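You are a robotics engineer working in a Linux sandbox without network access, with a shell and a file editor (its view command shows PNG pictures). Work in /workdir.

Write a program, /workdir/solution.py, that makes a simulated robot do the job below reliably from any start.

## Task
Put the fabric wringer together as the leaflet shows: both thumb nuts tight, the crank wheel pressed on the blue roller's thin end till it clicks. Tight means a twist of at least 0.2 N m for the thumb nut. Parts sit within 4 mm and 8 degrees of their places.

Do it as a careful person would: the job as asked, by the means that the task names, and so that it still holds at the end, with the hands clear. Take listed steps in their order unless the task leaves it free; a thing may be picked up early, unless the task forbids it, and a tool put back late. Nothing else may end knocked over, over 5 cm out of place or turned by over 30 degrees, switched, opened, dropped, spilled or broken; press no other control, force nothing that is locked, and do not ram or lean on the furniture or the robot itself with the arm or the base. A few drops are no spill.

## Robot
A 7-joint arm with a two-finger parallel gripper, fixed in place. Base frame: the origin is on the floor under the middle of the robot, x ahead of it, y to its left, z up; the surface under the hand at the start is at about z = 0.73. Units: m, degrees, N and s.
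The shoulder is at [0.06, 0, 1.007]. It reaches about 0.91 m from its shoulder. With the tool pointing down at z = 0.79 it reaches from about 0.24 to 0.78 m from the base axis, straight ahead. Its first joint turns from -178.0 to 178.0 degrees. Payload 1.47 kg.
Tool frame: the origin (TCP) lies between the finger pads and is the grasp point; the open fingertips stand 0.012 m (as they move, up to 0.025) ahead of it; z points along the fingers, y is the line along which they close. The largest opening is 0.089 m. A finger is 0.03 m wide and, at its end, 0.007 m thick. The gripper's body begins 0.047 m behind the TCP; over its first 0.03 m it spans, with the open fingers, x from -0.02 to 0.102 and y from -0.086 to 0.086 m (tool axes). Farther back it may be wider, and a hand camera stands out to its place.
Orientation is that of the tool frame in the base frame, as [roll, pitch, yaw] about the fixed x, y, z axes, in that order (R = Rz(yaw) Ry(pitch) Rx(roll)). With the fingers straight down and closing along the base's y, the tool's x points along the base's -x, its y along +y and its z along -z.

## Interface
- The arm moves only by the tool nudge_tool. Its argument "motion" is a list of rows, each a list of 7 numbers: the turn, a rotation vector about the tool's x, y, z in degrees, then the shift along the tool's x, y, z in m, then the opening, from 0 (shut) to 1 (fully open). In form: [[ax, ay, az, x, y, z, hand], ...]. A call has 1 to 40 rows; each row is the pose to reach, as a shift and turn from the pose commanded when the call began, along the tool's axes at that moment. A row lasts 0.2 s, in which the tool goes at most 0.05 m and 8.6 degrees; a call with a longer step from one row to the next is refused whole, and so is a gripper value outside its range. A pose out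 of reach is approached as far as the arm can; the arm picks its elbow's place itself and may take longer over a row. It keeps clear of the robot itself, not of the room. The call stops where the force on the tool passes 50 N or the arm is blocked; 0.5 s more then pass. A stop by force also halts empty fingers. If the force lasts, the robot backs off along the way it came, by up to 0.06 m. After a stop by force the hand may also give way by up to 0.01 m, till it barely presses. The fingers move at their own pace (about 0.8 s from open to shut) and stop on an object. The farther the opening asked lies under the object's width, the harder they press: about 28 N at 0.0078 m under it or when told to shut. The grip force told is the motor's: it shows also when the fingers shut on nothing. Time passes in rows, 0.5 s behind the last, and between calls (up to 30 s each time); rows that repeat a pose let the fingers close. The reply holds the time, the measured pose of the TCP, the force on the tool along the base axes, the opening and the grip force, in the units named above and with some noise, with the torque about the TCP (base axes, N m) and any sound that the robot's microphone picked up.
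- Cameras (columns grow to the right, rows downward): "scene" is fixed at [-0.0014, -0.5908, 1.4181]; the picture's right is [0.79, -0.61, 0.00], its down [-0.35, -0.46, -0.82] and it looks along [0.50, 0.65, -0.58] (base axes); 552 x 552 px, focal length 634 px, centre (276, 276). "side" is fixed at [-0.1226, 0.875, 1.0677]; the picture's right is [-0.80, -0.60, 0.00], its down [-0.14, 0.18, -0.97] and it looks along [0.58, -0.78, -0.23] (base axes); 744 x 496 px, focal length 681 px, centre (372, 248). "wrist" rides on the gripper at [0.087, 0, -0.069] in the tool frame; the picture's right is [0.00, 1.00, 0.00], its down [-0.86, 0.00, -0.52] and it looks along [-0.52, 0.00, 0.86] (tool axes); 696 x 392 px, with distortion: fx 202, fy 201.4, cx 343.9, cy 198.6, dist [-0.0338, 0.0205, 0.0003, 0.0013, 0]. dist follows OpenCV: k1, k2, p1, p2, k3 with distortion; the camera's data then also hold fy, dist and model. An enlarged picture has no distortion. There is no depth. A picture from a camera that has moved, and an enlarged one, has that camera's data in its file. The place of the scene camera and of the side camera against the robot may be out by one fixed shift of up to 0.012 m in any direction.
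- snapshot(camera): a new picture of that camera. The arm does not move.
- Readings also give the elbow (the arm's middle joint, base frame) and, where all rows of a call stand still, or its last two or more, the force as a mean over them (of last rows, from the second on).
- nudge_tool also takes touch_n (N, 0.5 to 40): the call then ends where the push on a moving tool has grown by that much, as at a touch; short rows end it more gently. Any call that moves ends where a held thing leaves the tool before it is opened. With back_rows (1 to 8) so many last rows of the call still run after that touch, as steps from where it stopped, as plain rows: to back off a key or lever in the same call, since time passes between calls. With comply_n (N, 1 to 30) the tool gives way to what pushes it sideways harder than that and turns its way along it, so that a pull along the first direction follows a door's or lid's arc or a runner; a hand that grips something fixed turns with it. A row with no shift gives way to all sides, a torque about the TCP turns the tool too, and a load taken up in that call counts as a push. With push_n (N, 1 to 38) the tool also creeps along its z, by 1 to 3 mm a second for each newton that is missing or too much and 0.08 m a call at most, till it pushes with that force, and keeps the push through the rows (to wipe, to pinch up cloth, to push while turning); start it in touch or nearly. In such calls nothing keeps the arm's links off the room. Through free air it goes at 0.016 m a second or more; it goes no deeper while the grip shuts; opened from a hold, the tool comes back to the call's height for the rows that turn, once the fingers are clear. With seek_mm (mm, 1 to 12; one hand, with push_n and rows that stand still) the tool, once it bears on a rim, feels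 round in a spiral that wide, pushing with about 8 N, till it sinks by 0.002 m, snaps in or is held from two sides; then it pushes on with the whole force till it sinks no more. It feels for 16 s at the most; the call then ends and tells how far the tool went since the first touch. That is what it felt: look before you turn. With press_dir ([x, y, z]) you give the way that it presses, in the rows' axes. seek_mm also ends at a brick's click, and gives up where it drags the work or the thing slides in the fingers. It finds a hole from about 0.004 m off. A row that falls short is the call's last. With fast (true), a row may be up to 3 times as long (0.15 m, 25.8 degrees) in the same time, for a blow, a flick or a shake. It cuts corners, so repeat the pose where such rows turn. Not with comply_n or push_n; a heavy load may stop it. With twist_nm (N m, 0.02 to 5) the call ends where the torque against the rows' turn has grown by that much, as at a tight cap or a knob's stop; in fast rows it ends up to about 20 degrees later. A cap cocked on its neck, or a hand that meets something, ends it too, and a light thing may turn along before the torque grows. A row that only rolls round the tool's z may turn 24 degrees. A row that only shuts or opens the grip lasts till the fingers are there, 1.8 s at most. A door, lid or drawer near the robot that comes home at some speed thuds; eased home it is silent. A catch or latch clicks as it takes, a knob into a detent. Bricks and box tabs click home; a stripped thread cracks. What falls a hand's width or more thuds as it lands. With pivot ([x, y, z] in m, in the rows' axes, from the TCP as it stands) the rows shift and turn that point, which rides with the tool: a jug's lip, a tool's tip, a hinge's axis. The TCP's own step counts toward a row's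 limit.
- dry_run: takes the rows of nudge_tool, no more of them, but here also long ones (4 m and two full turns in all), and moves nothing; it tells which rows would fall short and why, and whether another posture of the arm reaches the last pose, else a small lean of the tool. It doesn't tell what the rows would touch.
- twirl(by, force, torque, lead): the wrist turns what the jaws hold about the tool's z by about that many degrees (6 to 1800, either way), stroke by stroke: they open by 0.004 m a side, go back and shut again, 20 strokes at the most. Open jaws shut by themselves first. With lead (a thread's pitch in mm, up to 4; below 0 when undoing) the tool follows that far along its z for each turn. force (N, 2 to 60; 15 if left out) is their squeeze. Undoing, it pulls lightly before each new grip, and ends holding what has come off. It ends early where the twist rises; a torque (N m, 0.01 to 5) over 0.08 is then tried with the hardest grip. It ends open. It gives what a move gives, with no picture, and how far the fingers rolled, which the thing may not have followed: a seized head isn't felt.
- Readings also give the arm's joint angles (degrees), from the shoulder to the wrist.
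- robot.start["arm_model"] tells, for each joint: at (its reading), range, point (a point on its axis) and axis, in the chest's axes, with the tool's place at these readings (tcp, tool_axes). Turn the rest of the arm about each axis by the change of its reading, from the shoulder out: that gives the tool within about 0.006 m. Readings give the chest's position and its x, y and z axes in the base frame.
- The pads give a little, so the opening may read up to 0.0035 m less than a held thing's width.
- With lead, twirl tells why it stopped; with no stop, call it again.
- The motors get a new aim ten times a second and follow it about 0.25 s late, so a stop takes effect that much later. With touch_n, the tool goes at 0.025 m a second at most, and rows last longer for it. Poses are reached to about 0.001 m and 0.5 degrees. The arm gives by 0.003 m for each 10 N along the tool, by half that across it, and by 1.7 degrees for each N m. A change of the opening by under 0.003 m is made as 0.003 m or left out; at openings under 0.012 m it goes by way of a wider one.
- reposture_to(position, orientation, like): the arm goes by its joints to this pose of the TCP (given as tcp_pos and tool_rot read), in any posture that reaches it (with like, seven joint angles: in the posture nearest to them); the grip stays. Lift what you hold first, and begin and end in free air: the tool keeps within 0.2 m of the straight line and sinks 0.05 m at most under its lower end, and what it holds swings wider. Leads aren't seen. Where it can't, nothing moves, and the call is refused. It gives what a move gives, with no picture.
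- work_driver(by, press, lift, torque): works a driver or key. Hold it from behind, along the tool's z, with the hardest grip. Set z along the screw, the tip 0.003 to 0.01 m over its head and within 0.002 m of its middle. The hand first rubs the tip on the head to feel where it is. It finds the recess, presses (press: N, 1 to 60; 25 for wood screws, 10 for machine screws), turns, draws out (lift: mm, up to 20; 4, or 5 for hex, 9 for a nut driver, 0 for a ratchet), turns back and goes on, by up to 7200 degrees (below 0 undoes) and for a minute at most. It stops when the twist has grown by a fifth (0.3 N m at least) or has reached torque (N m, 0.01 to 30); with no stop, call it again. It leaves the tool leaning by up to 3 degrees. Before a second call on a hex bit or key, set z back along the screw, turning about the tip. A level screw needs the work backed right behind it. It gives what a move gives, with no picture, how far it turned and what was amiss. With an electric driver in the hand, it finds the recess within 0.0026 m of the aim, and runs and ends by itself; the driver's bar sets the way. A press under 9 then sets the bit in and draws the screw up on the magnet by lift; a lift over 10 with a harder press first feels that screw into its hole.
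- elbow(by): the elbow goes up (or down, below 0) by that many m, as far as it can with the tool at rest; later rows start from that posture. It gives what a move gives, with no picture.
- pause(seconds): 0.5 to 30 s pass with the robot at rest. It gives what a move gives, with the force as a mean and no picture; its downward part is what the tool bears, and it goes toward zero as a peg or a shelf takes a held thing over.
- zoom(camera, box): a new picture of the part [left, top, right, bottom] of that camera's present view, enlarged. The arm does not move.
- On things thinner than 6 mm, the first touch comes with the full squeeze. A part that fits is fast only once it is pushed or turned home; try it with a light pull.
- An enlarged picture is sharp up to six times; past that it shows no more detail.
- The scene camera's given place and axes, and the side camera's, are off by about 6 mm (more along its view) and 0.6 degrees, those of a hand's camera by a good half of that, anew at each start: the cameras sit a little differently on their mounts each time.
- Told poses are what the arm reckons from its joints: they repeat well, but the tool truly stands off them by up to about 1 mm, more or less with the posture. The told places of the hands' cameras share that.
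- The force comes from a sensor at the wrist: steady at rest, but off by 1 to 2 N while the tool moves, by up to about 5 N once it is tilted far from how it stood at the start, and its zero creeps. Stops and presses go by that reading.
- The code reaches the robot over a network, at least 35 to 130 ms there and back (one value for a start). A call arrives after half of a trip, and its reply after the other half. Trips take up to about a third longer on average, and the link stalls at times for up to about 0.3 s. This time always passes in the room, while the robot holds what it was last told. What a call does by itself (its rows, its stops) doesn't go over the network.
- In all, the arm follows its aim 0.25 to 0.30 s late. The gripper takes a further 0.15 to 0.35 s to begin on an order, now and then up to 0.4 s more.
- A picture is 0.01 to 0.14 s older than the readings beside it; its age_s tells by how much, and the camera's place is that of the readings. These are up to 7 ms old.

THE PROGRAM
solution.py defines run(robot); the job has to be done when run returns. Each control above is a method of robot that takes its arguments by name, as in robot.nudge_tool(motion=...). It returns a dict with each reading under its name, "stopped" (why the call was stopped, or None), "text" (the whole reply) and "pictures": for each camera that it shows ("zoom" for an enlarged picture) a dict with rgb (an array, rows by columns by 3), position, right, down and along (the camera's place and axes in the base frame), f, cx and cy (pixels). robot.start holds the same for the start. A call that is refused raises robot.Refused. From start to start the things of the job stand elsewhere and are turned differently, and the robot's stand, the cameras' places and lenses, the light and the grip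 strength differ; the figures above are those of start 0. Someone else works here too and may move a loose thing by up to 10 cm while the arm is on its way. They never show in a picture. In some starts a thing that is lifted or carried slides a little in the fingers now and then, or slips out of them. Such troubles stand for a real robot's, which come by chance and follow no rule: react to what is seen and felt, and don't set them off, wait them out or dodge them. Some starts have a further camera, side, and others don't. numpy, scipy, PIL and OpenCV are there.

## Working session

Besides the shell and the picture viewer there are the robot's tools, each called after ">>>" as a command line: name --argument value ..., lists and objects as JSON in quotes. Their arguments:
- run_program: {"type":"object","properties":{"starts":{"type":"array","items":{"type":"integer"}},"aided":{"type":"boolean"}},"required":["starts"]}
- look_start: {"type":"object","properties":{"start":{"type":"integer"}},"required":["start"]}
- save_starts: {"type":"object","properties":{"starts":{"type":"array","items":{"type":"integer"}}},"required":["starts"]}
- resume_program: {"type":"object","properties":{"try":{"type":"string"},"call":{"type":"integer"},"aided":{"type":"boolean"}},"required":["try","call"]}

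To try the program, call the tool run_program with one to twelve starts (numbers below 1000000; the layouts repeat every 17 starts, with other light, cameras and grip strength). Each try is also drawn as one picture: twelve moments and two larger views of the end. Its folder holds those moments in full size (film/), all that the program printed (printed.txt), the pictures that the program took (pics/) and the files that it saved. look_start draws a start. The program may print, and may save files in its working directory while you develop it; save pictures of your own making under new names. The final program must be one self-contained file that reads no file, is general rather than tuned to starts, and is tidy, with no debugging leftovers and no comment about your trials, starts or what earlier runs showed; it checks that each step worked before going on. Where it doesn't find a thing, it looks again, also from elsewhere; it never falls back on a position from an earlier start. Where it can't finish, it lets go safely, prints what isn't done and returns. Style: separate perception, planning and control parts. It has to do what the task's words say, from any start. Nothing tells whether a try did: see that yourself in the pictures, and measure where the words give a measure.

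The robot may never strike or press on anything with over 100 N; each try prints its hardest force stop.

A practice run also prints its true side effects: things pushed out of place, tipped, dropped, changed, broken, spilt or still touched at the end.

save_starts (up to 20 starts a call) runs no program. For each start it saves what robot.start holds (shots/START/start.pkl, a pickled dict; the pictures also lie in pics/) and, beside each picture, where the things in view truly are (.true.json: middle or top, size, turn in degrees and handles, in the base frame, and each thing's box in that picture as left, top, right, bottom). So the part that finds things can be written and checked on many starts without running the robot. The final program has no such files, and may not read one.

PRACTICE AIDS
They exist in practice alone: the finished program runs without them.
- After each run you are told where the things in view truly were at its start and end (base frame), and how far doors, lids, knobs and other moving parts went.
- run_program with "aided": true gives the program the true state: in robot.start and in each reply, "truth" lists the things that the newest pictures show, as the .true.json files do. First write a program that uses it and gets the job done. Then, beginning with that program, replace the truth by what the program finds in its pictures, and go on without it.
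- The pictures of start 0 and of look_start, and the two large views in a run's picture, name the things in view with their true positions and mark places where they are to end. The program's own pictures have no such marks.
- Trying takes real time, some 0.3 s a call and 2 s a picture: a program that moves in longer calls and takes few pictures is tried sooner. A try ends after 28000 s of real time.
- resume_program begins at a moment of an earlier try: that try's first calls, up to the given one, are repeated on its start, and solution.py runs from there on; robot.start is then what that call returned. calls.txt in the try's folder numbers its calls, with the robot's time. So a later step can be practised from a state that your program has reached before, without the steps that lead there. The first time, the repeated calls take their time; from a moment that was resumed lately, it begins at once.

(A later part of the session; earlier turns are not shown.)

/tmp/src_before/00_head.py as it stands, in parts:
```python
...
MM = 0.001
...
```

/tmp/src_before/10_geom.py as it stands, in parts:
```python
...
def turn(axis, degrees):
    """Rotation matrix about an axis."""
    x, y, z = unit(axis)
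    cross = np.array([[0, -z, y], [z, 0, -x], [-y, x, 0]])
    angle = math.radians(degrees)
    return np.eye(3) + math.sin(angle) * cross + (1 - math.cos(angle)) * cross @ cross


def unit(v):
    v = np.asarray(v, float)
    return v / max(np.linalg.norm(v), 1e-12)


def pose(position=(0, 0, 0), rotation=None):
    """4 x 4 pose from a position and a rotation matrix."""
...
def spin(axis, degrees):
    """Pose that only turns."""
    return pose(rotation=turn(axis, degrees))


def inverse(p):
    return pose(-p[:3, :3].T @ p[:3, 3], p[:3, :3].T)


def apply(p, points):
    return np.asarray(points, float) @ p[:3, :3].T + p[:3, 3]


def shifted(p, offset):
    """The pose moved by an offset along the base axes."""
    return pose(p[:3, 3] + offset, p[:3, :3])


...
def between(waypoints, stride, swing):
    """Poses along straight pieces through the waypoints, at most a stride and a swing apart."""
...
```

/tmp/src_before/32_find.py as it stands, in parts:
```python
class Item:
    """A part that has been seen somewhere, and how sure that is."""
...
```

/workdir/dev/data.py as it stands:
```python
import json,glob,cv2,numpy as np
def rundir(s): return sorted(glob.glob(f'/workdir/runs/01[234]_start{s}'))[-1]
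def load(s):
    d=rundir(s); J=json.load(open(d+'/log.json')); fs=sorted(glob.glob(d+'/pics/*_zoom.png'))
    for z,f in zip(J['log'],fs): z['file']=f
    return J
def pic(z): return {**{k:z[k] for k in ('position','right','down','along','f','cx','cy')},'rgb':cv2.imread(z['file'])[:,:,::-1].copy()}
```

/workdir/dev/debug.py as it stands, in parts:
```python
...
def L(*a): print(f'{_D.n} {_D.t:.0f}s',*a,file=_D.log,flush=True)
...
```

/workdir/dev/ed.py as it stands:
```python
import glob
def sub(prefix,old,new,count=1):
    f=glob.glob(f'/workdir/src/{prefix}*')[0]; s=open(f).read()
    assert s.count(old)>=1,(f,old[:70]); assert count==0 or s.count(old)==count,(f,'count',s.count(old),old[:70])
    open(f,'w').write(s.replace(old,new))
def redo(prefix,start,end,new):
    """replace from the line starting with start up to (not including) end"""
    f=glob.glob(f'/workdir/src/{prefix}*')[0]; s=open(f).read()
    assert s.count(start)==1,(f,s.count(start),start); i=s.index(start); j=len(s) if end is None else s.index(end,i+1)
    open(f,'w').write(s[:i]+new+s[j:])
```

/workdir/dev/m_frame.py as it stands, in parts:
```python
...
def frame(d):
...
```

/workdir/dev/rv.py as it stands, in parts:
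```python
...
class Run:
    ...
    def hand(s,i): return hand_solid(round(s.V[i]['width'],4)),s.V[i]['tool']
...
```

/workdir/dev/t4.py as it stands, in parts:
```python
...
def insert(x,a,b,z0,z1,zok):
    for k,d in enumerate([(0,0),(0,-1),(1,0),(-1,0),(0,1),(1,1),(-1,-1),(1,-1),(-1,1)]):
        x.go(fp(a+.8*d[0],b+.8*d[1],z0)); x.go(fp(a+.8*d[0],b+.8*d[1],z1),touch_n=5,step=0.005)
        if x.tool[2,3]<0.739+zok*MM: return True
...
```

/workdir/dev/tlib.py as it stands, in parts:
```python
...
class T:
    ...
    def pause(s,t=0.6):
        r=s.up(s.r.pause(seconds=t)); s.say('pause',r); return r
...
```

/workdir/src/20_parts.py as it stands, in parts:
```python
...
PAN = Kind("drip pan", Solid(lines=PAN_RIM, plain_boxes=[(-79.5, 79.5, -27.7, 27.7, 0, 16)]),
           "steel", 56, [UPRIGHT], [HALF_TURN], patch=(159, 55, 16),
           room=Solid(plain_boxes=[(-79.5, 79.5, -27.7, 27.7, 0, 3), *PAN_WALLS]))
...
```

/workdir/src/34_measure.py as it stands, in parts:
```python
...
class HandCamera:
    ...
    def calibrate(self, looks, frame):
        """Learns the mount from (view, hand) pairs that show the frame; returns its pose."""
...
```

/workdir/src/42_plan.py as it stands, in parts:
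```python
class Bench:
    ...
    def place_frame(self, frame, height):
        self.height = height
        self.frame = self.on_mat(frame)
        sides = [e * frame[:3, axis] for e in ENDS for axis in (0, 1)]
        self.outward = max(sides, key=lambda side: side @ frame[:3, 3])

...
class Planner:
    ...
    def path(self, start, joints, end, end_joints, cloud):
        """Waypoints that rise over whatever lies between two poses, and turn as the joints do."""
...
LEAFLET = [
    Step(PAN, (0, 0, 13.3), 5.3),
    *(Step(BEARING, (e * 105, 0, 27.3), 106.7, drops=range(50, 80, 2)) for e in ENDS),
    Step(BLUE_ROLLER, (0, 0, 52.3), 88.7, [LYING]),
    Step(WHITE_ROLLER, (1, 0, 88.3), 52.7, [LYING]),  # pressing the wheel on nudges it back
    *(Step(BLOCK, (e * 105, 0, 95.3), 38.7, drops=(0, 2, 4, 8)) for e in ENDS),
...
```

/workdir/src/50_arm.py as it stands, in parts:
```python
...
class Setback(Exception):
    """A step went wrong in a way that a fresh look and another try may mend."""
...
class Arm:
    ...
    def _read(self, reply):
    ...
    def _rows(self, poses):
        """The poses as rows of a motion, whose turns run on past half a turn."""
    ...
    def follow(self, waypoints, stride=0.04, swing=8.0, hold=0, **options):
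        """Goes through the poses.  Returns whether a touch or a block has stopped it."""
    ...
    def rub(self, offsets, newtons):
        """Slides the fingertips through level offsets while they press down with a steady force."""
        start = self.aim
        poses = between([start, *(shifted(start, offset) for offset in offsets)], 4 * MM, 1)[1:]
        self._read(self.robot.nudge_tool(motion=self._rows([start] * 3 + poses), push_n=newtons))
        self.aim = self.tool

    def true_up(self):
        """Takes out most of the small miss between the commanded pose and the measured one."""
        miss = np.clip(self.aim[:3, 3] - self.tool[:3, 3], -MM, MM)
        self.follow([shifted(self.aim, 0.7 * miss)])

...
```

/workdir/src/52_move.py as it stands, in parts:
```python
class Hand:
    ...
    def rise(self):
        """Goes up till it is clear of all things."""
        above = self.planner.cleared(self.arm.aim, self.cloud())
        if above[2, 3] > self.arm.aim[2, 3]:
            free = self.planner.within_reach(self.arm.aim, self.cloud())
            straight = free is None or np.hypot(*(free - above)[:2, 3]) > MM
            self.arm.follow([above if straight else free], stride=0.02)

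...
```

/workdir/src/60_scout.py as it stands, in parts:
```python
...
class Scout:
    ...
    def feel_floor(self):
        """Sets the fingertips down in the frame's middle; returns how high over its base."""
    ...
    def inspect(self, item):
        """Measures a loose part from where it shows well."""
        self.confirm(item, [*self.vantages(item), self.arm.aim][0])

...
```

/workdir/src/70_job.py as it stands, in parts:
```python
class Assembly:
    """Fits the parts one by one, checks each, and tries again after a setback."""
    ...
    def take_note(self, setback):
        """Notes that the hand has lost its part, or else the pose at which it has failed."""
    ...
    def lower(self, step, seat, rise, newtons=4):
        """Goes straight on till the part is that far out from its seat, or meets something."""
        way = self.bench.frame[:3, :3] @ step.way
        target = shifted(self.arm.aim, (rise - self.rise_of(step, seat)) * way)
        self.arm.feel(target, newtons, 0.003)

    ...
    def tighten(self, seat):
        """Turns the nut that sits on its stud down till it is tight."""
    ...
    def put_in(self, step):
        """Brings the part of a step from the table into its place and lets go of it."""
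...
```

View /tmp/a.png

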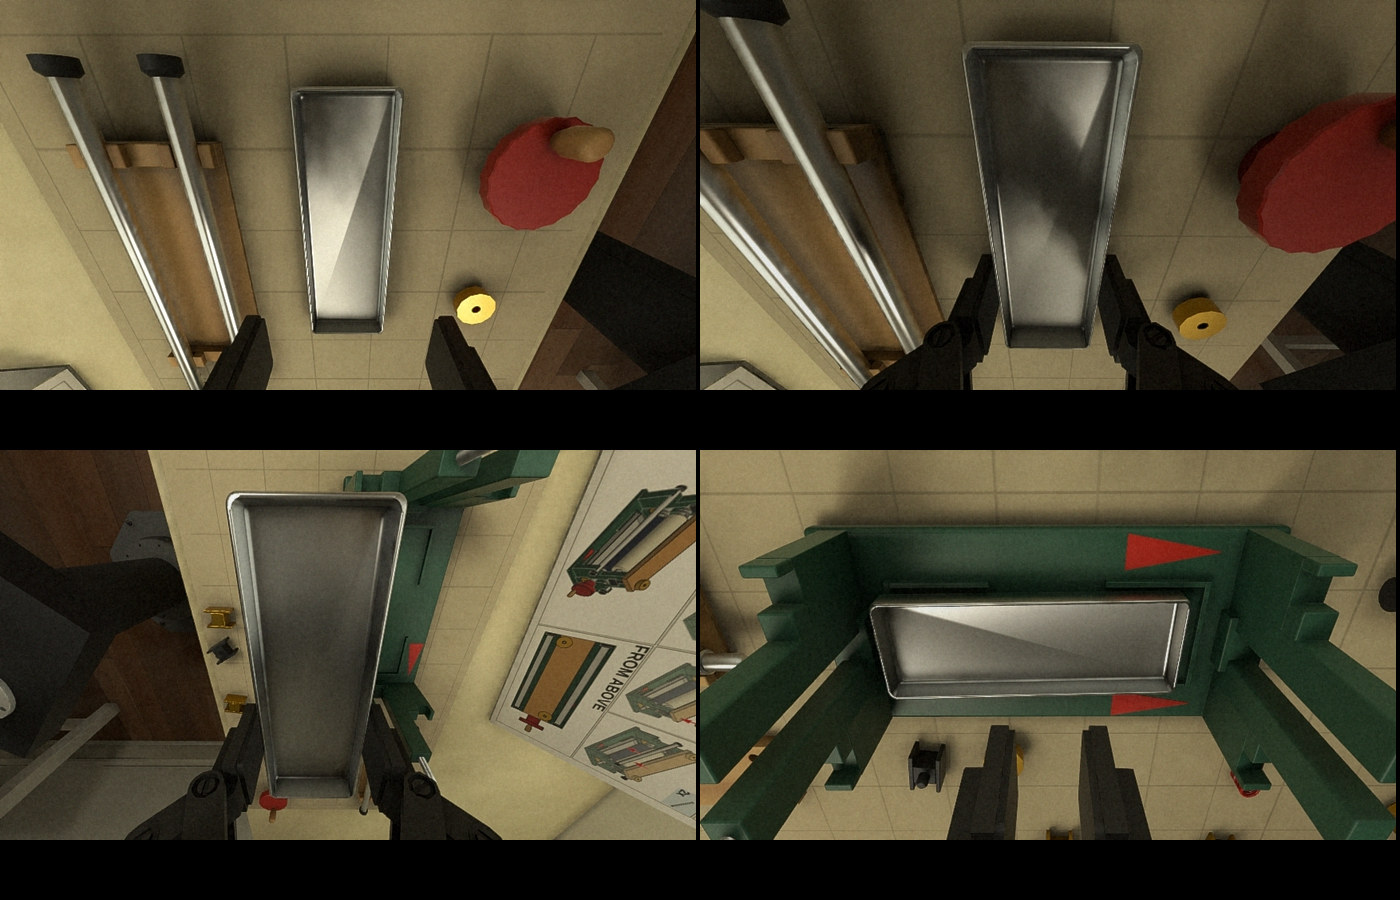

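```bash
cd /workdir; cp solution.py dev/solution_046.py; cat > solution.py <<'X'
def run(robot):
    r=robot.snapshot(camera='wrist')
    t=r['truth']; t=t if isinstance(t,list) else t['things']
    for x in t:
        if x['name'] in('drip pan','wringer frame'): print({k:x[k] for k in x if k in('name','centre','tilt','turn','yaw')})
    print(r['tcp_pos'],r['tool_rot'],r['grip_width'])
X
cat src/34_measure.py
```

```text
def depths(item, view):
    """The poses, higher and lower, at which an item would look about the same in a view."""
    ray = view.eye[:3, 3] - item.middle
    return [shifted(item.pose, ray / ray[2] * rise * MM) for rise in (0, -9, -4, 6, 14)]


def variations(item):
    """Poses around an item's: gloss and shadows mislead, and a long part may be propped up."""
    if item.kind in SMALL_KINDS:
        flipped = item.anchor() @ HALF_TURN @ inverse(item.anchor()) @ item.pose
        return [shifted(start, distance * MM * turn(Z, yaw) @ X) for distance in (3.5, 7)
                for start in (item.pose, flipped) for yaw in range(0, 360, 60)]
    anchor, rolls = item.anchor(), (0,) if item.kind.round else (0, -18, 18)
    return [anchor @ spin(Y, pitch) @ spin(X, roll) @ inverse(anchor) @ item.pose
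            for roll in rolls for pitch in (-6, 6, -13, 13, 0)]


def locate(item, views, screens, height, props=()):
    """What truly lies about where an item was seen, from close views of it; or None."""
    small, best = item.kind in SMALL_KINDS, None
    kinds = [k for k in SMALL_KINDS if k.colour == item.kind.colour] if small else [item.kind]
    centre, span = item.middle * (1, 1, 0) + height * Z, 2 * item.kind.solid.radius + 0.06
    guesses = [(guess, view) for view, hiding in zip(views, screens)
               for guess in find(view, kinds, centre, span, hiding, [item], props)
               if guess.merit > 0.4 and np.linalg.norm(guess.middle - item.middle) < 0.03]
    guesses.sort(key=lambda pair: -pair[0].merit)

    def improve(kind, starts, spread, enough=0.82):
        nonlocal best
        for start in starts:
            if best is None or best.merit < enough:
                seen = refine(Item(kind, start), views, spread, (3 if small else 6) * MM, screens)
                seen.merit *= np.mean([min(1, 0.3 + coloured_share(view, seen, hiding))
                                       for view, hiding in zip(views, screens)])
                if best is None or seen.merit > best.merit + 0.03:
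                    best = seen

    if not guesses:
        return None
    usual = (3, 3, 3, 4, 4, 8) if small else (5, 5, 4, 0, 0, 3)
    for guess, view in guesses[:6]:
        improve(guess.kind, depths(guess, view), usual)
    improve(best.kind, variations(best), (3, 3, 3, 8, 8, 8) if small else (6, 6, 8, 4, 4, 3))
    if best.kind is BLOCK:
        improve(BLOCK, [best.pose @ PEG_OVER], usual, enough=1)
    return settled(best, views, screens, height) if best.merit > 0.35 else None


def settled(item, views, screens, height):
    """A part fitted again as lying flat on the mat or the table, if that is about how it lies."""
    down, small = item.pose[:3, :3].T @ -Z, item.kind in SMALL_KINDS
    flat = down * (1, 1, 0) if item.kind.round and abs(down[2]) < 0.7 else np.round(down)
    if angle_between(down, flat) > (9 if small else 2) or np.abs(flat).sum() > 1.5:
        return item
    rotation = item.pose[:3, :3] @ aligning(flat, down)
    level = pose(item.middle - rotation @ item.kind.solid.middle, rotation)
    sunk = height - apply(level, item.kind.skin)[:, 2].min()
    if small and sunk > MAT / 2:
        sunk -= MAT
    resting = abs(sunk) < (3.5 if small else 5) * MM
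    ray = views[-1].eye[:3, 3] - item.middle
    guess = Item(item.kind, shifted(level, sunk * resting * ray / ray[2]))
    found = refine(guess, views, (2, 2, 0 if resting else 2, 0, 0, 5), 2 * MM, screens)
    return Item(item.kind, found.pose, item.merit)


def coloured_share(view, item, screens):
    """How much of what ought to show of an item has its colour."""
    inner = cv2.erode(view.silhouette(item.body), np.ones((3, 3)))
    pixels = np.argwhere(inner)
    pixels = pixels[::1 + len(pixels) // 3000]
    rays = np.c_[(pixels[:, ::-1] + 0.5 - view.centre) / view.focal, np.ones(len(pixels))]
    depths = []
    for solid, where in [item.body, *screens]:
        local = inverse(where) @ view.eye
        depths.append(solid.cast(local[:3, 3], rays @ local[:3, :3].T)[0])
    shown = pixels[np.isfinite(depths[0]) & (np.argmin(depths, axis=0) == 0)]
    return float(view.colours[item.kind.colour][tuple(shown.T)].sum() / max(len(shown), 1))


def recognise(item, view, screens, spread):
    """An item that may be partly hidden, fitted to a view and judged by edges and colour."""
    seen = refine(item, [view], spread, 3 * MM, [screens])
    seen.merit = math.sqrt(seen.merit * coloured_share(view, seen, screens))
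    return seen


def in_fingers(view, load, tool, screens, spread, start=(0, 0, 0)):
    """A held part fitted to a view, in the tool frame, from a start shifted in x, z and tilt."""
    pads = pose((fingertip(load.kind.across) - 5 * MM) * Z)
    x, z, tilt = start
    unknown = Unknown(pads @ pose((x * MM, 0, z * MM), turn(Y, tilt)), spread)
    sighting = Sighting.of(view, load.kind.solid, tool, unknown, inverse(pads) @ load.pose,
                           screens=screens)
    fit([sighting], 3 * MM)
    return Item(load.kind, unknown.pose @ inverse(pads) @ load.pose, sighting.support())


class Hold:
    """How a part lay in the fingers when they had just closed, for telling later if it has slid.

    At that moment its height is known.  Later, one picture shows well that it has slid, but
    hardly whether along the fingers or across them.
    """

    RESTING, STEADY = (2.5, 0.6, 0.2, 0.3, 0.3, 1), (0.15, 0.3, 0.1, 0, 0, 0.2)
    FREE = (3, 0.3, 3, 0.3, 4, 0.3)

    def __init__(self, load, view, tool, screens):
        self.load = in_fingers(view, load, tool, screens, self.RESTING)
        self.looks = [self.load, in_fingers(view, self.load, tool, screens, self.FREE)]

    def review(self, view, tool, screens):
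        """The part as it lies in the fingers now, and whether it had better be gripped anew.

        Of a long part only the slide along its length counts: its end lies under the camera, and
        the rest is felt.  The pan mirrors too much for a picture to tell even that.  The wheel
        finds its way by feel.
        """
        steady = [in_fingers(view, look, tool, screens, self.STEADY) for look in self.looks]
        merit = max(seen.merit for seen in steady)
        if merit < 0.8 and self.load.kind is not PAN:
            starts = itertools.product((0, 4, -4), (0, 4, -4), (0, -6, 6))
            free = max((in_fingers(view, self.load, tool, screens, self.FREE, s) for s in starts),
                       key=lambda seen: round(seen.merit, 1))
            if free.merit > merit + 0.15:
                if free.kind in LONG_KINDS:
                    slide = (free.middle - self.load.middle) * X
                    return Item(free.kind, shifted(self.load.pose, slide), free.merit), False
                if free.kind is WHEEL:
                    return free if free.merit > 0.8 else steady[0], False
                if min(self._seeming_slide(view, tool, screens, look, free)
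                       for look in self.looks) > 1.3 * MM:
                    return free, True
        return steady[0], False

    @staticmethod
    def _seeming_slide(view, tool, screens, before, after):
        """How far the part's edges have moved as the camera sees them."""
        sighting = Sighting.of(view, before.kind.solid, tool @ before.pose, screens=screens)
        points, pixels, normals = sighting.trace()
        moved = view.project(apply(tool @ after.pose, sighting.points)) - pixels
        return (np.abs((moved * normals).sum(axis=1)) * points[:, 2] / view.focal).max(initial=0)


def frames_near(view, frame):
    """Poses around a former one at which the frame's green shows best, whatever is fitted in it."""
    rim = [(x, e * 50, 14) for e in ENDS for x in range(-90, 31, 12)]
    rim += [(a * 105, e * y, z) for a in ENDS for e in ENDS for y, z in ((33, 75), (45, 64))] * 2
    around = [(x, e * 70, 0) for e in ENDS for x in range(-110, 111, 22)]
    around += [(e * 135, y, 0) for e in ENDS for y in (-50, -30, 30, 50)]
    weights = np.r_[np.full(len(rim), 1 / len(rim)), np.full(len(around), -0.6 / len(around))]
    green = cv2.GaussianBlur(view.colours["green"], (0, 0), 3 * MM * view.scale(frame[:3, 3]))
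    shifts = np.array(list(itertools.product(*[range(-120, 121, 5)] * 2, [0]))) * MM
    found = []
    for yaw in range(-45, 46, 3):
        turned = frame @ spin(Z, yaw)
        pixels = view.project(apply(turned, np.array(rim + around) * MM) + shifts[:, None])
        merits = cv2.remap(green, pixels.astype(np.float32), None, cv2.INTER_LINEAR) @ weights
        found.append((merits.max(), shifted(turned, shifts[merits.argmax()])))
    best = [where for _, where in sorted(found, key=lambda f: -f[0])[:3]]
    return [where @ pose(slide * MM * X) for where in best for slide in (0, -8, 8, -16, 16)]


def frames_under_bar(view, frame):
    """Poses around a former one at which the frame would stand under something like its top bar."""
    bars = long_guesses(view, BAR, view.colours["wood"], (frame @ BAR_SEAT)[:3, 3], 0.55)
    return [Item(BAR, bar).nearest_likeness(frame) @ inverse(BAR_SEAT) for bar in bars]


class HandCamera:
    """Takes enlarged pictures with the wrist camera and learns where it truly sits on the hand."""

    def __init__(self, robot, tool):
        self.robot = robot
        self.lens = View(robot.start["pictures"]["wrist"])
        self.told = inverse(tool) @ self.lens.told
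        self.mount, self.balance = np.eye(4), None

    def at(self, tool):
        """The whole camera as it stands at a pose of the tool."""
        return Camera(tool @ self.told @ inverse(self.mount), self.lens.focal, self.lens.centre,
                      self.lens.size)

    def look(self, tool, points):
        """An enlarged picture that holds the points, as far as the camera sees them."""
        size = self.lens.size
        pixels = np.clip(self.at(tool).project(points), 0, size)
        low, high = pixels.min(axis=0), pixels.max(axis=0)
        half = size / 2 * np.clip(((high - low + 6) / size).max(), 1 / 6, 0.999)
        middle = np.clip((low + high) / 2, half + 0.1, size - half - 0.1)
        box = np.concatenate([middle - half, middle + half])
        picture = self.robot.zoom(camera="wrist", box=box.tolist())["pictures"]["zoom"]
        view = View(picture, self.mount, self.balance)
        self.balance = view.balance
        return view

    def calibrate(self, looks, frame):
        """Learns the mount from (view, hand) pairs that show the frame; returns its pose."""
        mount = Unknown(np.eye(4), (4, 4, 4, 0.5, 0.5, 0.5))
        place = Unknown(frame, (6, 6, 4, 0, 0, 2))
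        sightings = []
        for view, hand in looks:
            slack = Unknown(frame, (0.3, 0.3, 0.3, 0.03, 0.03, 0.03))
            sightings.append(Sighting(view, FRAME.solid, mount, inverse(view.told), slack,
                                      inverse(frame), place, screens=[hand]))
        for reach in (12, 9, 15, 9):
            for span in (reach, reach, 3):
                fit(sightings, span * MM)
            if min(sighting.support() for sighting in sightings) > 0.6:
                self.mount = mount.pose
                return place.pose
        return None

    def lower(self, distance):
        """Corrects the mount by a distance along the fingers."""
        eye = shifted(self.told @ inverse(self.mount), distance * Z)
        self.mount = inverse(eye) @ self.told
```

>>> resume_program --try "046_start117" --call 53 --aided true

```text
start 117: the program crashed; ended at 96 s after 1 calls; force stops 0; side effects: none; picture: runs/047_start117/film.png
truly, at the start (base frame, m): wringer frame middle [0.402, 0.501, 0.819], turned -45.0 degrees; drip pan middle [0.593, 0.225, 0.747], turned -45.0 degrees; blue drive roller middle [0.186, 0.702, 0.764], turned -135.0 degrees; white roller middle [0.23, 0.76, 0.764], turned -135.0 degrees; top bar middle [0.108, 0.639, 0.745], turned -45.0 degrees; brass bearing middle [0.269, 0.356, 0.748], turned 133.0 degrees; pressure block middle [0.296, 0.32, 0.752], turned 166.0 degrees; red spring middle [0.126, 0.461, 0.749], turned -169.0 degrees; guide rod middle [0.632, 0.306, 0.757], turned 45.0 degrees; brass bearing middle [0.36, 0.26, 0.748], turned -53.0 degrees; pressure block middle [0.269, 0.487, 0.752], turned 128.0 degrees; red spring middle [0.419, 0.319, 0.749], turned 9.0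 degrees; guide rod middle [0.665, 0.34, 0.757], turned 45.0 degrees; thumb nut middle [0.313, 0.454, 0.746], turned -58.0 degrees; thumb nut middle [0.486, 0.197, 0.746], turned -45.0 degrees; crank wheel middle [0.55, 0.126, 0.767], turned -45.0 degrees
truly, at the end (base frame, m): wringer frame middle [0.402, 0.501, 0.819], turned -45.0 degrees; drip pan middle [0.399, 0.503, 0.763], turned 135.0 degrees; blue drive roller middle [0.186, 0.702, 0.764], turned -135.0 degrees; white roller middle [0.23, 0.76, 0.764], turned -135.0 degrees; top bar middle [0.108, 0.639, 0.745], turned -45.0 degrees; brass bearing middle [0.269, 0.356, 0.748], turned 133.0 degrees; pressure block middle [0.296, 0.32, 0.752], turned 166.0 degrees; red spring middle [0.126, 0.461, 0.749], turned -169.0 degrees; guide rod middle [0.632, 0.306, 0.757], turned 45.0 degrees; brass bearing middle [0.36, 0.26, 0.748], turned -53.0 degrees; pressure block middle [0.269, 0.487, 0.752], turned 128.0 degrees; red spring middle [0.419, 0.319, 0.749], turned 9.0 degrees; guide rod middle [0.665, 0.34, 0.757], turned 45.0 degrees; thumb nut middle [0.313, 0.454, 0.746], turned -58.0 degrees; thumb nut middle [0.486, 0.197, 0.746], turned -45.0 degrees; crank wheel middle [0.55, 0.126, 0.767], turned -45.0 degrees
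{'name': 'wringer frame', 'centre': [0.402, 0.501, 0.819], 'yaw': -45.0, 'tilt': 0}
{'name': 'drip pan', 'centre': [0.399, 0.503, 0.763], 'yaw': 135.0, 'tilt': 2}
Traceback (most recent call last):
  File "solution.py", line 6, in run
    print(r['tcp_pos'],r['tool_rot'],r['grip_width'])
          ~^^^^^^^^^^^
KeyError: 'tcp_pos'
```

```bash
cd /workdir; cat dev/lib.py; cat dev/rv.py; cat > dev/x_base.py <<'X'

import base64
def _truth(name):
    r=_D.robot.r.snapshot(camera='scene'); t=r['truth']; t=t if isinstance(t,list) else t['things']
    return [x for x in t if x['name']==name]
def _pan(tag=''):
    for p in _truth('drip pan'):
        L('   PAN',tag,apply(inverse(_D.F),np.array(p['centre']))*1e3,p['yaw'],p['tilt'],'tool',_fr(_D.A.arm),_D.A.arm.force)
def _setup(robot):
    _D.robot=robot
    r=robot.r.pause(seconds=0.5); S=_pickle.loads(base64.b64decode(START0)); w=robot.r.snapshot(camera='wrist')['pictures']['wrist']
    robot.start={**S,**r,'pictures':{'wrist':w}}
    A=Assembly(robot); f=_truth('wringer frame')[0]
    _D.F=pose((*f['centre'][:2],0.739),turn(Z,f['yaw']))
    A.hand.arm.follow([shifted(A.arm.aim,0.1*Z)])
    A.bench.place_frame(_D.F,0.739)
    A.scout.calibrate(_D.F); e=0.739-A.bench.height; A.scout.camera.lower(-e); A.bench.place_frame(A.bench.frame,0.739)
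    return A
X
ls shots | head -30 | tr '\n' ' '
```

```text
import sys,glob,time,pickle,json; sys.path.insert(0,'/workdir/dev')
for _f in sorted(glob.glob('/workdir/src/*.py')): exec(compile(open(_f).read(),_f,'exec'))
from data import *
np.set_printoptions(precision=2,suppress=True,linewidth=170)
KIND={'wringer frame':FRAME,'drip pan':PAN,'blue drive roller':BLUE_ROLLER,'white roller':WHITE_ROLLER,'top bar':BAR,'brass bearing':BEARING,'pressure block':BLOCK,'red spring':SPRING,'guide rod':ROD,'thumb nut':NUT,'crank wheel':WHEEL}
def truepose(t):
    k=KIND[t['name']]
    if k in(BLUE_ROLLER,WHITE_ROLLER,ROD): R=turn(Z,t['yaw']+90)@turn(Y,90)
    else: R=turn(Z,t['yaw'])
    mid=k.solid.middle.copy()
    if k is FRAME: mid[2]=0.08
    return pose(np.array(t['centre'])-R@mid,R)
def overlay(view,sightings,gain=1.2):
    im=np.clip(view.rgb[:,:,::-1]*float(gain),0,255).astype(np.uint8).copy()
    for s in sightings:
        for p in s.trace()[1]:
            x,y=int(p[0]),int(p[1])
            if 1<=x<im.shape[1] and 0<=y<im.shape[0]: im[y,x]=(255,0,255); im[y,x-1]=(255,255,255)
    return im
def sheet(ims,cols,out='/workdir/dev/m.png',scale=1):
    if scale!=1: ims=[cv2.resize(i,None,fx=scale,fy=scale,interpolation=cv2.INTER_AREA) for i in ims]
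    H=max(i.shape[0] for i in ims); W=max(i.shape[1] for i in ims); M=np.zeros(((len(ims)+cols-1)//cols*H,cols*W,3),np.uint8)
    for k,i in enumerate(ims): M[k//cols*H:k//cols*H+i.shape[0],k%cols*W:k%cols*W+i.shape[1]]=i if i.ndim==3 else i[...,None]
    cv2.imwrite(out,M)
def label(im,t): cv2.putText(im,str(t),(3,14),0,.5,(255,255,0),1); return im
exec(open('/workdir/dev/lib.py').read())
NAMED={k.name:k for k in [FRAME]+LONG_KINDS+SMALL_KINDS}
class Run:
    def __init__(s,name):
        s.d=glob.glob(f'/workdir/runs/{name}')[0]; s.V=pickle.load(open(s.d+'/views.pkl','rb')); s.files=sorted(glob.glob(s.d+'/pics/*_zoom.png'),key=lambda f:int(f.split('/')[-1].split("_")[0]))[-len(s.V):]
    def view(s,i):
        z=s.V[i]; return View({**z['pic'],'rgb':cv2.imread(s.files[i])[:,:,::-1].copy()},z['mount'],z['balance'])
    def hand(s,i): return hand_solid(round(s.V[i]['width'],4)),s.V[i]['tool']
    def fitted(s,i): return [(NAMED[n].room,s.V[i]['frame']@p) for n,p in s.V[i]['fitted']]
    def load(s,i): z=s.V[i]['load']; return z and Item(NAMED[z[0]],z[1])
def crop(im,v,P,half,size=348):
    c=v.project(P); h=half*v.scale(P); k=size/(2*h)
    return cv2.warpAffine(im,np.array([[k,0,size/2-k*(c[0]-.5)],[0,k,size/2-k*(c[1]-.5)]]),(size,size),flags=cv2.INTER_CUBIC),lambda p:(p-c)*k+size/2
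def closeup(v,P,half,sightings,size=348,gain=1.6):
    im,f=crop(np.clip(v.rgb[:,:,::-1]*float(gain),0,255).astype(np.uint8),v,P,half,size)
    for s,col in zip(sightings,[(255,0,255),(0,255,255),(255,255,0)]):
        for p in f(s.trace()[1]): cv2.circle(im,(int(p[0]),int(p[1])),1,col,-1)
    return im
0 1 10 11 12 13 14 15 16 2 3 4 5 6 7 8 9 
```

>>> save_starts --starts '[117]'

```text
shots/117: start.pkl, pics/000_scene.true.json, pics/000_wrist.true.json, pics/000_side.true.json
```

```bash
cd /workdir; python - <<'X'
import pickle,base64
S=pickle.load(open('shots/117/start.pkl','rb'))
open('dev/x_s117.py','w').write("START0=%r\n"%base64.b64encode(pickle.dumps({k:S[k] for k in('arm_model','chest position','chest axes')})))
X
cat > dev/x_1.py <<'X'
def _run(robot):
    A=_setup(robot); _pan('begin')
    R=A.bench.frame[:3,:3]
    A.scout.feel_floor(); _pan('felt')
    for d in ((3,0),(3,0),(3,0),(-3,0),(-3,0)):
        A.arm.rub([R@np.r_[d,0]*MM],4); _pan(str(d))
    A.hand.rise()
X
cat src/*.py dev/debug.py dev/x_s117.py dev/x_base.py dev/x_1.py > solution.py
```

```text
(no output)
```

>>> resume_program --try "046_start117" --call 53 --aided true

```text
start 117: the program ran to its end; ended at 130 s after 30 calls; force stops 0; side effects: none; picture: runs/049_start117/film.png
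truly, at the start (base frame, m): wringer frame middle [0.402, 0.501, 0.819], turned -45.0 degrees; drip pan middle [0.593, 0.225, 0.747], turned -45.0 degrees; blue drive roller middle [0.186, 0.702, 0.764], turned -135.0 degrees; white roller middle [0.23, 0.76, 0.764], turned -135.0 degrees; top bar middle [0.108, 0.639, 0.745], turned -45.0 degrees; brass bearing middle [0.269, 0.356, 0.748], turned 133.0 degrees; pressure block middle [0.296, 0.32, 0.752], turned 166.0 degrees; red spring middle [0.126, 0.461, 0.749], turned -169.0 degrees; guide rod middle [0.632, 0.306, 0.757], turned 45.0 degrees; brass bearing middle [0.36, 0.26, 0.748], turned -53.0 degrees; pressure block middle [0.269, 0.487, 0.752], turned 128.0 degrees; red spring middle [0.419, 0.319, 0.749], turned 9.0 degrees; guide rod middle [0.665, 0.34, 0.757], turned 45.0 degrees; thumb nut middle [0.313, 0.454, 0.746], turned -58.0 degrees; thumb nut middle [0.486, 0.197, 0.746], turned -45.0 degrees; crank wheel middle [0.55, 0.126, 0.767], turned -45.0 degrees
truly, at the end (base frame, m): wringer frame middle [0.402, 0.501, 0.819], turned -45.0 degrees; drip pan middle [0.402, 0.502, 0.76], turned 135.0 degrees; blue drive roller middle [0.186, 0.702, 0.764], turned -135.0 degrees; white roller middle [0.23, 0.76, 0.764], turned -135.0 degrees; top bar middle [0.108, 0.639, 0.745], turned -45.0 degrees; brass bearing middle [0.269, 0.356, 0.748], turned 133.0 degrees; pressure block middle [0.296, 0.32, 0.752], turned 166.0 degrees; red spring middle [0.126, 0.461, 0.749], turned -169.0 degrees; guide rod middle [0.632, 0.306, 0.757], turned 45.0 degrees; brass bearing middle [0.36, 0.26, 0.748], turned -53.0 degrees; pressure block middle [0.269, 0.487, 0.752], turned 128.0 degrees; red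 spring middle [0.419, 0.319, 0.749], turned 9.0 degrees; guide rod middle [0.665, 0.34, 0.757], turned 45.0 degrees; thumb nut middle [0.313, 0.454, 0.746], turned -58.0 degrees; thumb nut middle [0.486, 0.197, 0.746], turned -45.0 degrees; crank wheel middle [0.55, 0.126, 0.767], turned -45.0 degrees
real 39 cpu 2
```

```bash
cd /workdir; cut -c1-200 runs/048_start117/log.txt
```

```text
cut: runs/048_start117/log.txt: No such file or directory
```

```bash
cd /workdir; cut -c1-200 runs/049_start117/log.txt; ls runs | tail -4
```

```text
10 108s calib [1.1 0.9 2.4][-0.4  0.1  0.1] [401.2 500.9 737.5]
10 108s    PAN begin [-3.5 -0.7 24. ] 135.0 2 tool [-15.8  -3.8 263.5] [0.3 0.2 0. ]
13 120s   feel False from [-0.2 -0.4 -0.5] at [-0.4 -0.1 58. ] off [-0.4 -0.1  0. ] F [0. 0. 0.] T [ 1. -1. -1.] w 0.02
14 122s   feel True from [-0.4 -0.1  0. ] at [-0.4 -0.  44.8] off [-0.4 -0.  26.8] F [ 0.  -0.3  0.6] T [-2.  1.  0.] w 0.0196
14 122s   floor 6.8
14 122s    PAN felt [-3.5 -0.7 23. ] 135.0 2 tool [-0.4 -0.  44.8] [ 0.1 -0.1  0.7]
15 124s   rub [ 1.3  1.1 44.8] [-1.2  1.2  3.3]
15 124s    PAN (3, 0) [-2.1  0.7 23. ] 135.0 2 tool [ 1.3  1.1 44.8] [-1.1  1.1  4. ]
16 125s   rub [ 6.1  0.4 42.2] [ 1.3 -1.1 -3. ]
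16 125s    PAN (3, 0) [-0.7  0.7 21. ] 135.0 0 tool [ 6.1  0.4 42.2] [0.2 0.  1. ]
17 126s   rub [ 5.8  0.4 42.1] [-3.1 -0.2  4.3]
17 126s    PAN (3, 0) [-0.7  0.7 21. ] 135.0 0 tool [ 5.8  0.4 42.1] [-2.9 -0.2  5.3]
18 128s   rub [ 6.4  0.4 42.1] [ 3.5 -0.3 -1.9]
18 128s    PAN (-3, 0) [-0.7  0.7 21. ] 135.0 0 tool [ 6.4  0.4 42.1] [ 0.6 -0.5  3.4]
19 129s   rub [ 3.7  0.8 42. ] [ 0.4 -0.6  0.3]
19 129s    PAN (-3, 0) [-0.7  0.7 21. ] 135.0 0 tool [ 3.7  0.8 42. ] [ 1.  -1.1  3.7]
046_start117
046_start118
047_start117
049_start117
```

```bash
cd /workdir; python - <<'X'
import sys; sys.path.insert(0,'dev')
from ed import sub, redo
redo('70', "    def bed_pan(self):", "    def tighten(self, seat):", '''    def pan_rides(self):
        """Feels whether the pan's floor is as high as it is when the pan rests on a rib."""
        height = self.scout.feel_floor() - self.PAN_FLOOR
        self.hand.rise()
        return 1.2 * MM < height < 8 * MM

    def bed_pan(self, step):
        """Slides a pan that rides on a rib, by the fingertips on its floor, till it drops in."""
        seat = Item(PAN, self.bench.frame @ step.seats[0])
        pan, radii = copy.copy(seat), [4 * MM, 6 * MM, 4 * MM]
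        while self.pan_rides():
            self.bench.loose.append(pan)
            self.scout.inspect(pan)
            if not radii:
                raise Setback("it stays on a rib")
            self.bench.loose.remove(pan)
            way, radius = (seat.middle - pan.middle) * (1, 1, 0), radii.pop()
            circle = [way + radius * turn(Z, angle) @ unit(way) for angle in range(0, 361, 45)]
            self.scout.feel_floor()
            self.arm.rub(circle, 5)
            self.hand.rise()

''')
sub('70', "            self.bed_pan()\n", "            self.bed_pan(step)\n")
redo('50', "    def rub(self, offsets, newtons):", "    def true_up(self):", '''    def rub(self, offsets, newtons):
        """Slides the fingertips through level offsets while they press down with a steady force."""
        start, stride = self.aim, 1.5 * MM
        waypoints = [start, *(shifted(start, offset) for offset in offsets)]
        while len(poses := [start] * 6 + between(waypoints, stride, 1)) > 40:
            stride *= 1.2
        self._read(self.robot.nudge_tool(motion=self._rows(poses), push_n=newtons))
        self.aim = self.tool

''')
X
grep -n "def between" -A16 src/10_geom.py; grep -n "^class Item" -A50 src/*.py | cut -d- -f3- | head -70; grep -n "def unit" -A5 src/10_geom.py
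```

```text
87:def between(waypoints, stride, swing):
88-    """Poses along straight pieces through the waypoints, at most a stride and a swing apart."""
89-    poses = [waypoints[0]]
90-    for a, b in zip(waypoints, waypoints[1:]):
91-        distance, angle = gap_between(a, b)
92-        count = max(1, math.ceil(max(distance / stride, angle / swing) - 1e-6))
93-        axis = rotation_vector(a[:3, :3].T @ b[:3, :3])
94-        poses += [pose(a[:3, 3] + (b[:3, 3] - a[:3, 3]) * s, a[:3, :3] @ turn(axis, angle * s))
95-                  for s in np.arange(1, count + 1) / count]
96-    return poses
97-
98-
99-def downward(yaw):
100-    """Tool rotation with the fingers straight down and the hand camera toward that heading."""
101-    return turn(Z, yaw) @ turn(X, 180)
102-
103-
src/32_find.py:3:class Item:
    """A part that has been seen somewhere, and how sure that is."""

    def __init__(self, kind, where, merit=1.0):
        self.kind, self.pose, self.merit = kind, where, merit
        self.share, self.seen_closely, self.stale = 1.0, False, False

    @property
    def body(self):
        return self.kind.solid, self.pose

    @property
    def middle(self):
        return apply(self.pose, self.kind.solid.middle)

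    def anchor(self):
        """A level pose at its middle, with x along its length."""
        return pose(self.middle, turn(Z, heading(self.pose[:3, 2 if self.kind.round else 0])))

    def surroundings(self, margin):
        """The corners of a box around it."""
        solid = self.kind.solid
        return apply(self.pose, solid.corners + margin * np.sign(solid.corners - solid.middle))

    def nearest_likeness(self, other):
        """Of the poses that look just like its own, the one turned least from another pose."""
        same = max((self.pose @ like for like in self.kind.likenesses),
                   key=lambda p: np.trace(p[:3, :3].T @ other[:3, :3]))
        if self.kind.round:
            return pose(same[:3, 3], aligning(other[:3, 2], same[:3, 2]) @ other[:3, :3])
        return same

    def clashes(self, other):
        """Whether the two can't both be there."""
        return min(a.kind.solid.distance(apply(inverse(a.pose), [b.middle]))[0]
                   for a, b in ((self, other), (other, self))) < 7 * MM


def refine(item, views, spread, reach, screens=None):
    """The item fitted to the views; spread is along the base axes, x turned to its length.

    The last view is trusted; the others may be a little off, across the line to the last one.
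    """
    anchor = item.anchor()
    unknown, held = Unknown(anchor, spread), inverse(anchor) @ item.pose
    sightings = []
    for view, hiding in zip(views, screens or [()] * len(views)):
        line = spin(Z, heading((view.eye - views[-1].eye)[:3, 3]))
        slack = [] if view is views[-1] else [Unknown(line, (0, 0.8, 0.3, 0, 0, 0)), inverse(line)]
        sightings.append(Sighting.of(view, item.kind.solid, *slack, unknown, held, screens=hiding))
    fit(sightings, reach)
13:def unit(v):
14-    v = np.asarray(v, float)
15-    return v / max(np.linalg.norm(v), 1e-12)
16-
17-
18-def pose(position=(0, 0, 0), rotation=None):
```

```bash
cd /workdir; cat > dev/x_1.py <<'X'
def _run(robot):
    A=_setup(robot); _pan('begin'); st=LEAFLET[0]; A.attempt=1
    A.bench.near,A.bench.far=0,2
    A.bed_pan(st); _pan('bedded')
    for x,y,w in ((-8,-2,0),(6,0,0),(0,5,0),(5,-5,0),(-11,0,0),(0,0,4),(3,3,-5),(0,-8,0)):
        L('CASE',x,y,w)
        off=copy.copy(st); off.seats=[pose((x*MM,y*MM,5*MM))@spin(Z,w)@st.seats[0]]; off.entry=1*MM
        try:
            if not A.bench.loose: A.bench.loose.append(Item(PAN,A.bench.frame@st.seats[0]))
            A.put_in(off); _pan('put')
            A.bed_pan(st); _pan('bedded')
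        except Setback as e: L('SETBACK',e); A.take_note(e); A.hand.rise()
X
cat src/*.py dev/debug.py dev/x_s117.py dev/x_base.py dev/x_1.py > solution.py
```

```text
(no output)
```

>>> resume_program --try "046_start117" --call 53 --aided true

```text
start 117: the program ran to its end; ended at 1046 s after 501 calls; force stops 0; side effects: none; picture: runs/050_start117/film.png
truly, at the start (base frame, m): wringer frame middle [0.402, 0.501, 0.819], turned -45.0 degrees; drip pan middle [0.593, 0.225, 0.747], turned -45.0 degrees; blue drive roller middle [0.186, 0.702, 0.764], turned -135.0 degrees; white roller middle [0.23, 0.76, 0.764], turned -135.0 degrees; top bar middle [0.108, 0.639, 0.745], turned -45.0 degrees; brass bearing middle [0.269, 0.356, 0.748], turned 133.0 degrees; pressure block middle [0.296, 0.32, 0.752], turned 166.0 degrees; red spring middle [0.126, 0.461, 0.749], turned -169.0 degrees; guide rod middle [0.632, 0.306, 0.757], turned 45.0 degrees; brass bearing middle [0.36, 0.26, 0.748], turned -53.0 degrees; pressure block middle [0.269, 0.487, 0.752], turned 128.0 degrees; red spring middle [0.419, 0.319, 0.749], turned 9.0 degrees; guide rod middle [0.665, 0.34, 0.757], turned 45.0 degrees; thumb nut middle [0.313, 0.454, 0.746], turned -58.0 degrees; thumb nut middle [0.486, 0.197, 0.746], turned -45.0 degrees; crank wheel middle [0.55, 0.126, 0.767], turned -45.0 degrees
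truly, at the end (base frame, m): wringer frame middle [0.402, 0.501, 0.819], turned -45.0 degrees; drip pan middle [0.403, 0.501, 0.76], turned 135.0 degrees; blue drive roller middle [0.186, 0.702, 0.764], turned -135.0 degrees; white roller middle [0.23, 0.76, 0.764], turned -135.0 degrees; top bar middle [0.108, 0.639, 0.745], turned -45.0 degrees; brass bearing middle [0.27, 0.356, 0.748], turned 133.0 degrees; pressure block middle [0.296, 0.32, 0.752], turned 166.0 degrees; red spring middle [0.126, 0.461, 0.749], turned -169.0 degrees; guide rod middle [0.632, 0.306, 0.757], turned 45.0 degrees; brass bearing middle [0.36, 0.26, 0.748], turned -53.0 degrees; pressure block middle [0.27, 0.487, 0.752], turned 128.0 degrees; red spring middle [0.419, 0.319, 0.749], turned 9.0 degrees; guide rod middle [0.666, 0.34, 0.757], turned 45.0 degrees; thumb nut middle [0.313, 0.454, 0.746], turned -58.0 degrees; thumb nut middle [0.486, 0.197, 0.746], turned -45.0 degrees; crank wheel middle [0.55, 0.126, 0.767], turned -45.0 degrees
real 1050 cpu 45
```

```bash
cd /workdir; grep -E "CASE|PAN|floor|rub|confirm|SETBACK|pick|!" $(ls -d runs/*_start117 | tail -1)/log.txt | cut -c1-150
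```

```text
10 108s    PAN begin [-3.5 -0.7 24. ] 135.0 2 tool [-15.7  -4.1 263.6] [0.3 0.2 0. ]
14 122s   floor 6.7
21 128s  confirm drip pan pic4 [-3.7 -0.3  0. ][0.  0.  0.6] up 1.0 z 13.3 true[ 0.6 -0.3  2.7] tilt2
25 139s   floor 7.0
26 147s   rub [ 5.1  0.4 41.9] [-2.6 -0.3  4.8]
31 160s   floor 4.1
32 161s    PAN bedded [ 0.7  0.7 21. ] 135.0 0 tool [ 0.9 -0.4 55.1] [-0.1  0.3 -0.1]
32 161s CASE -8 -2 0
38 168s  confirm drip pan pic6 [2.1 1.3 0. ][0.  0.  0.1] up 1.0 z 13.3 true[-0.6  0.6 -0.3] tilt0
38 168s  pick drip pan cost 1.1 tilt 0 0 drop 0 open 72 [ 28.  36.  33.  91. -22.  59. -67.]
55 199s    PAN put [-7.8 -3.5 26. ] -45.0 0 tool [-26.4  -2.6  66.9] [ 0.1  0.2 -0.1]
59 212s   floor 9.8
66 218s  confirm drip pan pic10 [-8.  -1.2  6.1][ 0.   0.  -0.4] up 1.0 z 18.9 true[ 0.4 -1.2 -0.9] tilt0
70 229s   floor 9.5
71 238s   rub [10.8  1.4 42.4] [-2.9 -0.1  5.2]
76 250s   floor 4.7
77 251s    PAN bedded [ 1.4  0.  21. ] -45.0 0 tool [ 1.3  0.5 56.3] [ 0.2 -0.2  0.2]
77 251s CASE 6 0 0
83 259s  confirm drip pan pic12 [0.5 0.7 0.5][0.  0.  0.1] up 1.0 z 13.3 true[ 1.  -0.5 -0.3] tilt0
83 259s  pick drip pan cost 1.0 tilt 0 0 drop 0 open 72 [ 26.  37.  36.  92. -24.  59. -66.]
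99 283s    PAN put [ 7.8 -0.7 24. ] -45.0 2 tool [25.6  0.1 66.4] [ 0.1 -0.1  0.2]
103 296s   floor 6.9
110 302s  confirm drip pan pic16 [ 6.9 -0.9  0.1][ 0.   0.  -1.1] up 1.0 z 13.3 true[1.3 1.3 2.7] tilt2
114 313s   floor 6.9
115 321s   rub [-8.7  2.9 42. ] [2.  0.6 2.3]
120 334s   floor 4.3
121 335s    PAN bedded [-1.4  0.  21. ] -45.0 0 tool [-0.7 -1.2 56.1] [ 0.2 -0.1  0.2]
121 335s CASE 0 5 0
127 343s  confirm drip pan pic18 [-2.1  0.4  0.1][0.  0.  0.1] up 1.0 z 13.3 true[ 0.7  0.1 -0.3] tilt0
127 343s  pick drip pan cost 1.0 tilt 0 0 drop 0 open 72 [ 28.  36.  33.  91. -22.  59. -67.]
144 368s    PAN put [ 0.7  3.5 24. ] -45.0 5 tool [17.4  4.3 91.6] [0.2 0.1 0.3]
148 381s   floor 7.6
155 387s  confirm drip pan pic22 [-3.9  0.  -6.5][ 1.7  2.3 -1. ] up 1.0 z 7.0 true[6.1 0.5 9.1] tilt5
159 401s   floor 7.4
160 409s   rub [ 3.8  0.  45.4] [-3.4 -0.5  4.6]
165 421s   floor 7.5
172 426s  confirm drip pan pic24 [3.5 7.7 9.2][ 3.4 -2.   1.1] up 1.0 z 16.3 true[ 0.6 -0.7 -0.3] tilt6
176 440s   floor 7.5
177 448s   rub [ -1.6 -11.   42. ] [0.6 3.4 4.1]
182 460s   floor 7.7
189 466s  confirm drip pan pic26 [ -1.2 -11.8   1.6][-10.7   0.4   1.9] up 1.0 z 16.8 true[ 0.8 -1.2 -0.8] tilt5
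193 479s   floor 7.6
194 487s   rub [ 3.   7.7 41.7] [-2.  -1.8  4.5]
199 500s   floor 4.1
200 501s    PAN bedded [ 0.7  0.7 21. ] -45.0 0 tool [ 0.  -0.7 55.1] [ 0.6 -0.1  0.3]
200 501s CASE 5 -5 0
206 508s  confirm drip pan pic28 [ 0.1  1.9 -0.1][0.  0.  0.1] up 1.0 z 13.3 true[-0.  -0.3 -0.3] tilt0
206 508s  pick drip pan cost 1.0 tilt 0 0 drop 0 open 72 [ 29.  36.  32.  91. -21.  59. -68.]
222 532s    PAN put [ 6.4 -6.4 26. ] -45.0 0 tool [23.3 -5.9 66.4] [ 0.3 -0.2  0.4]
226 545s   floor 9.4
233 551s  confirm drip pan pic32 [ 5.  -4.1  6.1][ 0.   0.  -0.1] up 1.0 z 19.1 true[-0.1 -1.  -1.1] tilt0
237 562s   floor 9.2
238 570s   rub [-6.7  7.6 42.3] [ 1.3 -1.   3.3]
243 583s   floor 4.3
244 584s    PAN bedded [-0.7  0.7 21. ] -45.0 0 tool [-1.2 -0.8 56.3] [ 0.4 -0.1  0.3]
244 584s CASE -11 0 0
250 592s  confirm drip pan pic34 [-1.   1.7  0.3][0.  0.  0.2] up 1.0 z 13.3 true[-0.  -0.3 -0.3] tilt0
250 592s  pick drip pan cost 1.1 tilt 0 0 drop 0 open 72 [ 29.  36.  31.  91. -21.  59. -68.]
267 622s    PAN put [-12.   -0.7  24. ] 135.0 2 tool [-28.4  -0.5  66.8] [0.4 0.  0.3]
271 636s   floor 7.3
278 641s  confirm drip pan pic38 [-12.8  -0.2   0.3][0.  0.  0.6] up 1.0 z 13.3 true[ 1.1 -0.6  2.7] tilt2
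282 653s   floor 7.3
283 660s   rub [14.4 -0.3 42.5] [-3.  -0.1  5.6]
288 673s   floor 4.4
289 674s    PAN bedded [ 0.7  0.7 21. ] 135.0 0 tool [ 1.1 -0.2 55.4] [ 0.6 -0.1  0.4]
289 674s CASE 0 0 4
295 681s  confirm drip pan pic40 [0.7 1.5 0.3][0.  0.  0.1] up 1.0 z 13.3 true[ 0.3 -0.3 -0.3] tilt0
295 681s  pick drip pan cost 1.1 tilt 0 0 drop 0 open 72 [ 26.  37.  35.  91. -24.  60. -66.]
312 706s    PAN put [ 0.7 -0.7 26. ] 139.0 0 tool [18.9  1.3 90.6] [0.7 0.  0.2]
316 719s   floor 9.0
323 725s  confirm drip pan pic44 [-0.3  1.3  5.6][0. 0. 4.] up 1.0 z 18.9 true[ 0.6 -1.3 -0.9] tilt0
327 736s   floor 9.0
328 744s   rub [-1.1 -3.4 47. ] [-0.1  2.6  3.9]
333 756s   floor 9.0
340 762s  confirm drip pan pic46 [-0.8 -3.4 -1.6][ 0.   0.  -0.8] up 1.0 z 17.3 true[ 1.4 -1.3  0.7] tilt0
344 774s   floor 9.2
345 782s   rub [ 3.7  7.5 42.1] [-2.1 -2.8  5.4]
350 795s   floor 4.0
351 796s    PAN bedded [ 0.7  0.7 21. ] 135.0 0 tool [ 0.2 -0.4 56.2] [ 0.5 -0.4  0.1]
351 796s CASE 3 3 -5
357 803s  confirm drip pan pic48 [-0.6  1.9 -0. ][0.  0.  0.1] up 1.0 z 13.3 true[ 0.4 -0.9 -0.3] tilt0
357 803s  pick drip pan cost 0.9 tilt 0 0 drop 0 open 72 [ 28.  36.  33.  91. -22.  59. -67.]
374 828s    PAN put [ 4.2  2.8 26. ] 130.0 0 tool [21.   1.7 91.4] [ 0.6 -0.2  0.2]
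378 841s   floor 9.3
385 847s  confirm drip pan pic52 [3.3 3.9 5.8][ 0.   0.  -5.1] up 1.0 z 19.0 true[ 0.2 -0.9 -1. ] tilt0
389 858s   floor 9.2
390 866s   rub [-6.3 -4.4 47.3] [1.6 1.6 3.9]
395 879s   floor 9.4
402 884s  confirm drip pan pic54 [-2.6 -5.2 -1.7][ 0.   0.  -1.9] up 1.0 z 17.3 true[ 0.9 -0.5  0.7] tilt0
406 895s   floor 9.3
407 903s   rub [-0.6  6.1 47.2] [-1.1 -3.   4.2]
412 915s   floor 9.4
419 921s  confirm drip pan pic56 [5.3 6.2 0. ][ 0.   0.  -0.5] up 1.0 z 17.3 true[ 0.8 -1.2  0.7] tilt0
423 932s   floor 9.2
424 940s   rub [-9.8 -4.9 47.4] [1.9 0.8 3.1]
429 952s   floor 9.3
436 958s  confirm drip pan pic58 [-5.6 -7.2  0. ][0.  0.  0.3] up 1.0 z 17.3 true[ 2.  -0.2  0.7] tilt0
436 958s SETBACK it stays on a rib
436 958s SETBACK it stays on a rib ['bed_pan']
436 958s CASE 0 -8 0
442 966s  confirm drip pan pic60 [0.1 1.7 0. ][ 0.  0. -0.] up 1.0 z 17.3 true[ 0.6 -1.1  0.7] tilt0
442 966s  pick drip pan cost 1.5 tilt 0 0 drop 0 open 72 [ 59.  33.  -2.  89.   2.  58. 108.]
459 992s    PAN put [ 0.  -8.5 24. ] 135.0 6 tool [-17.9  -8.2  92.2] [ 0.9 -0.4  0.4]
463 1005s   floor 8.1
470 1011s  confirm drip pan pic64 [-0.9 -6.6  5.2][-5.1  0.7 -0.2] up 1.0 z 18.2 true[ 0.4 -2.2 -2.2] tilt6
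474 1024s   floor 7.9
475 1032s   rub [ 1.3  9.2 42.4] [-1.6 -2.5  4.4]
480 1045s   floor 4.3
481 1046s    PAN bedded [ 0.7  0.7 21. ] 135.0 0 tool [-0.1 -0.2 56. ] [ 1.1 -0.3  1.3]
```

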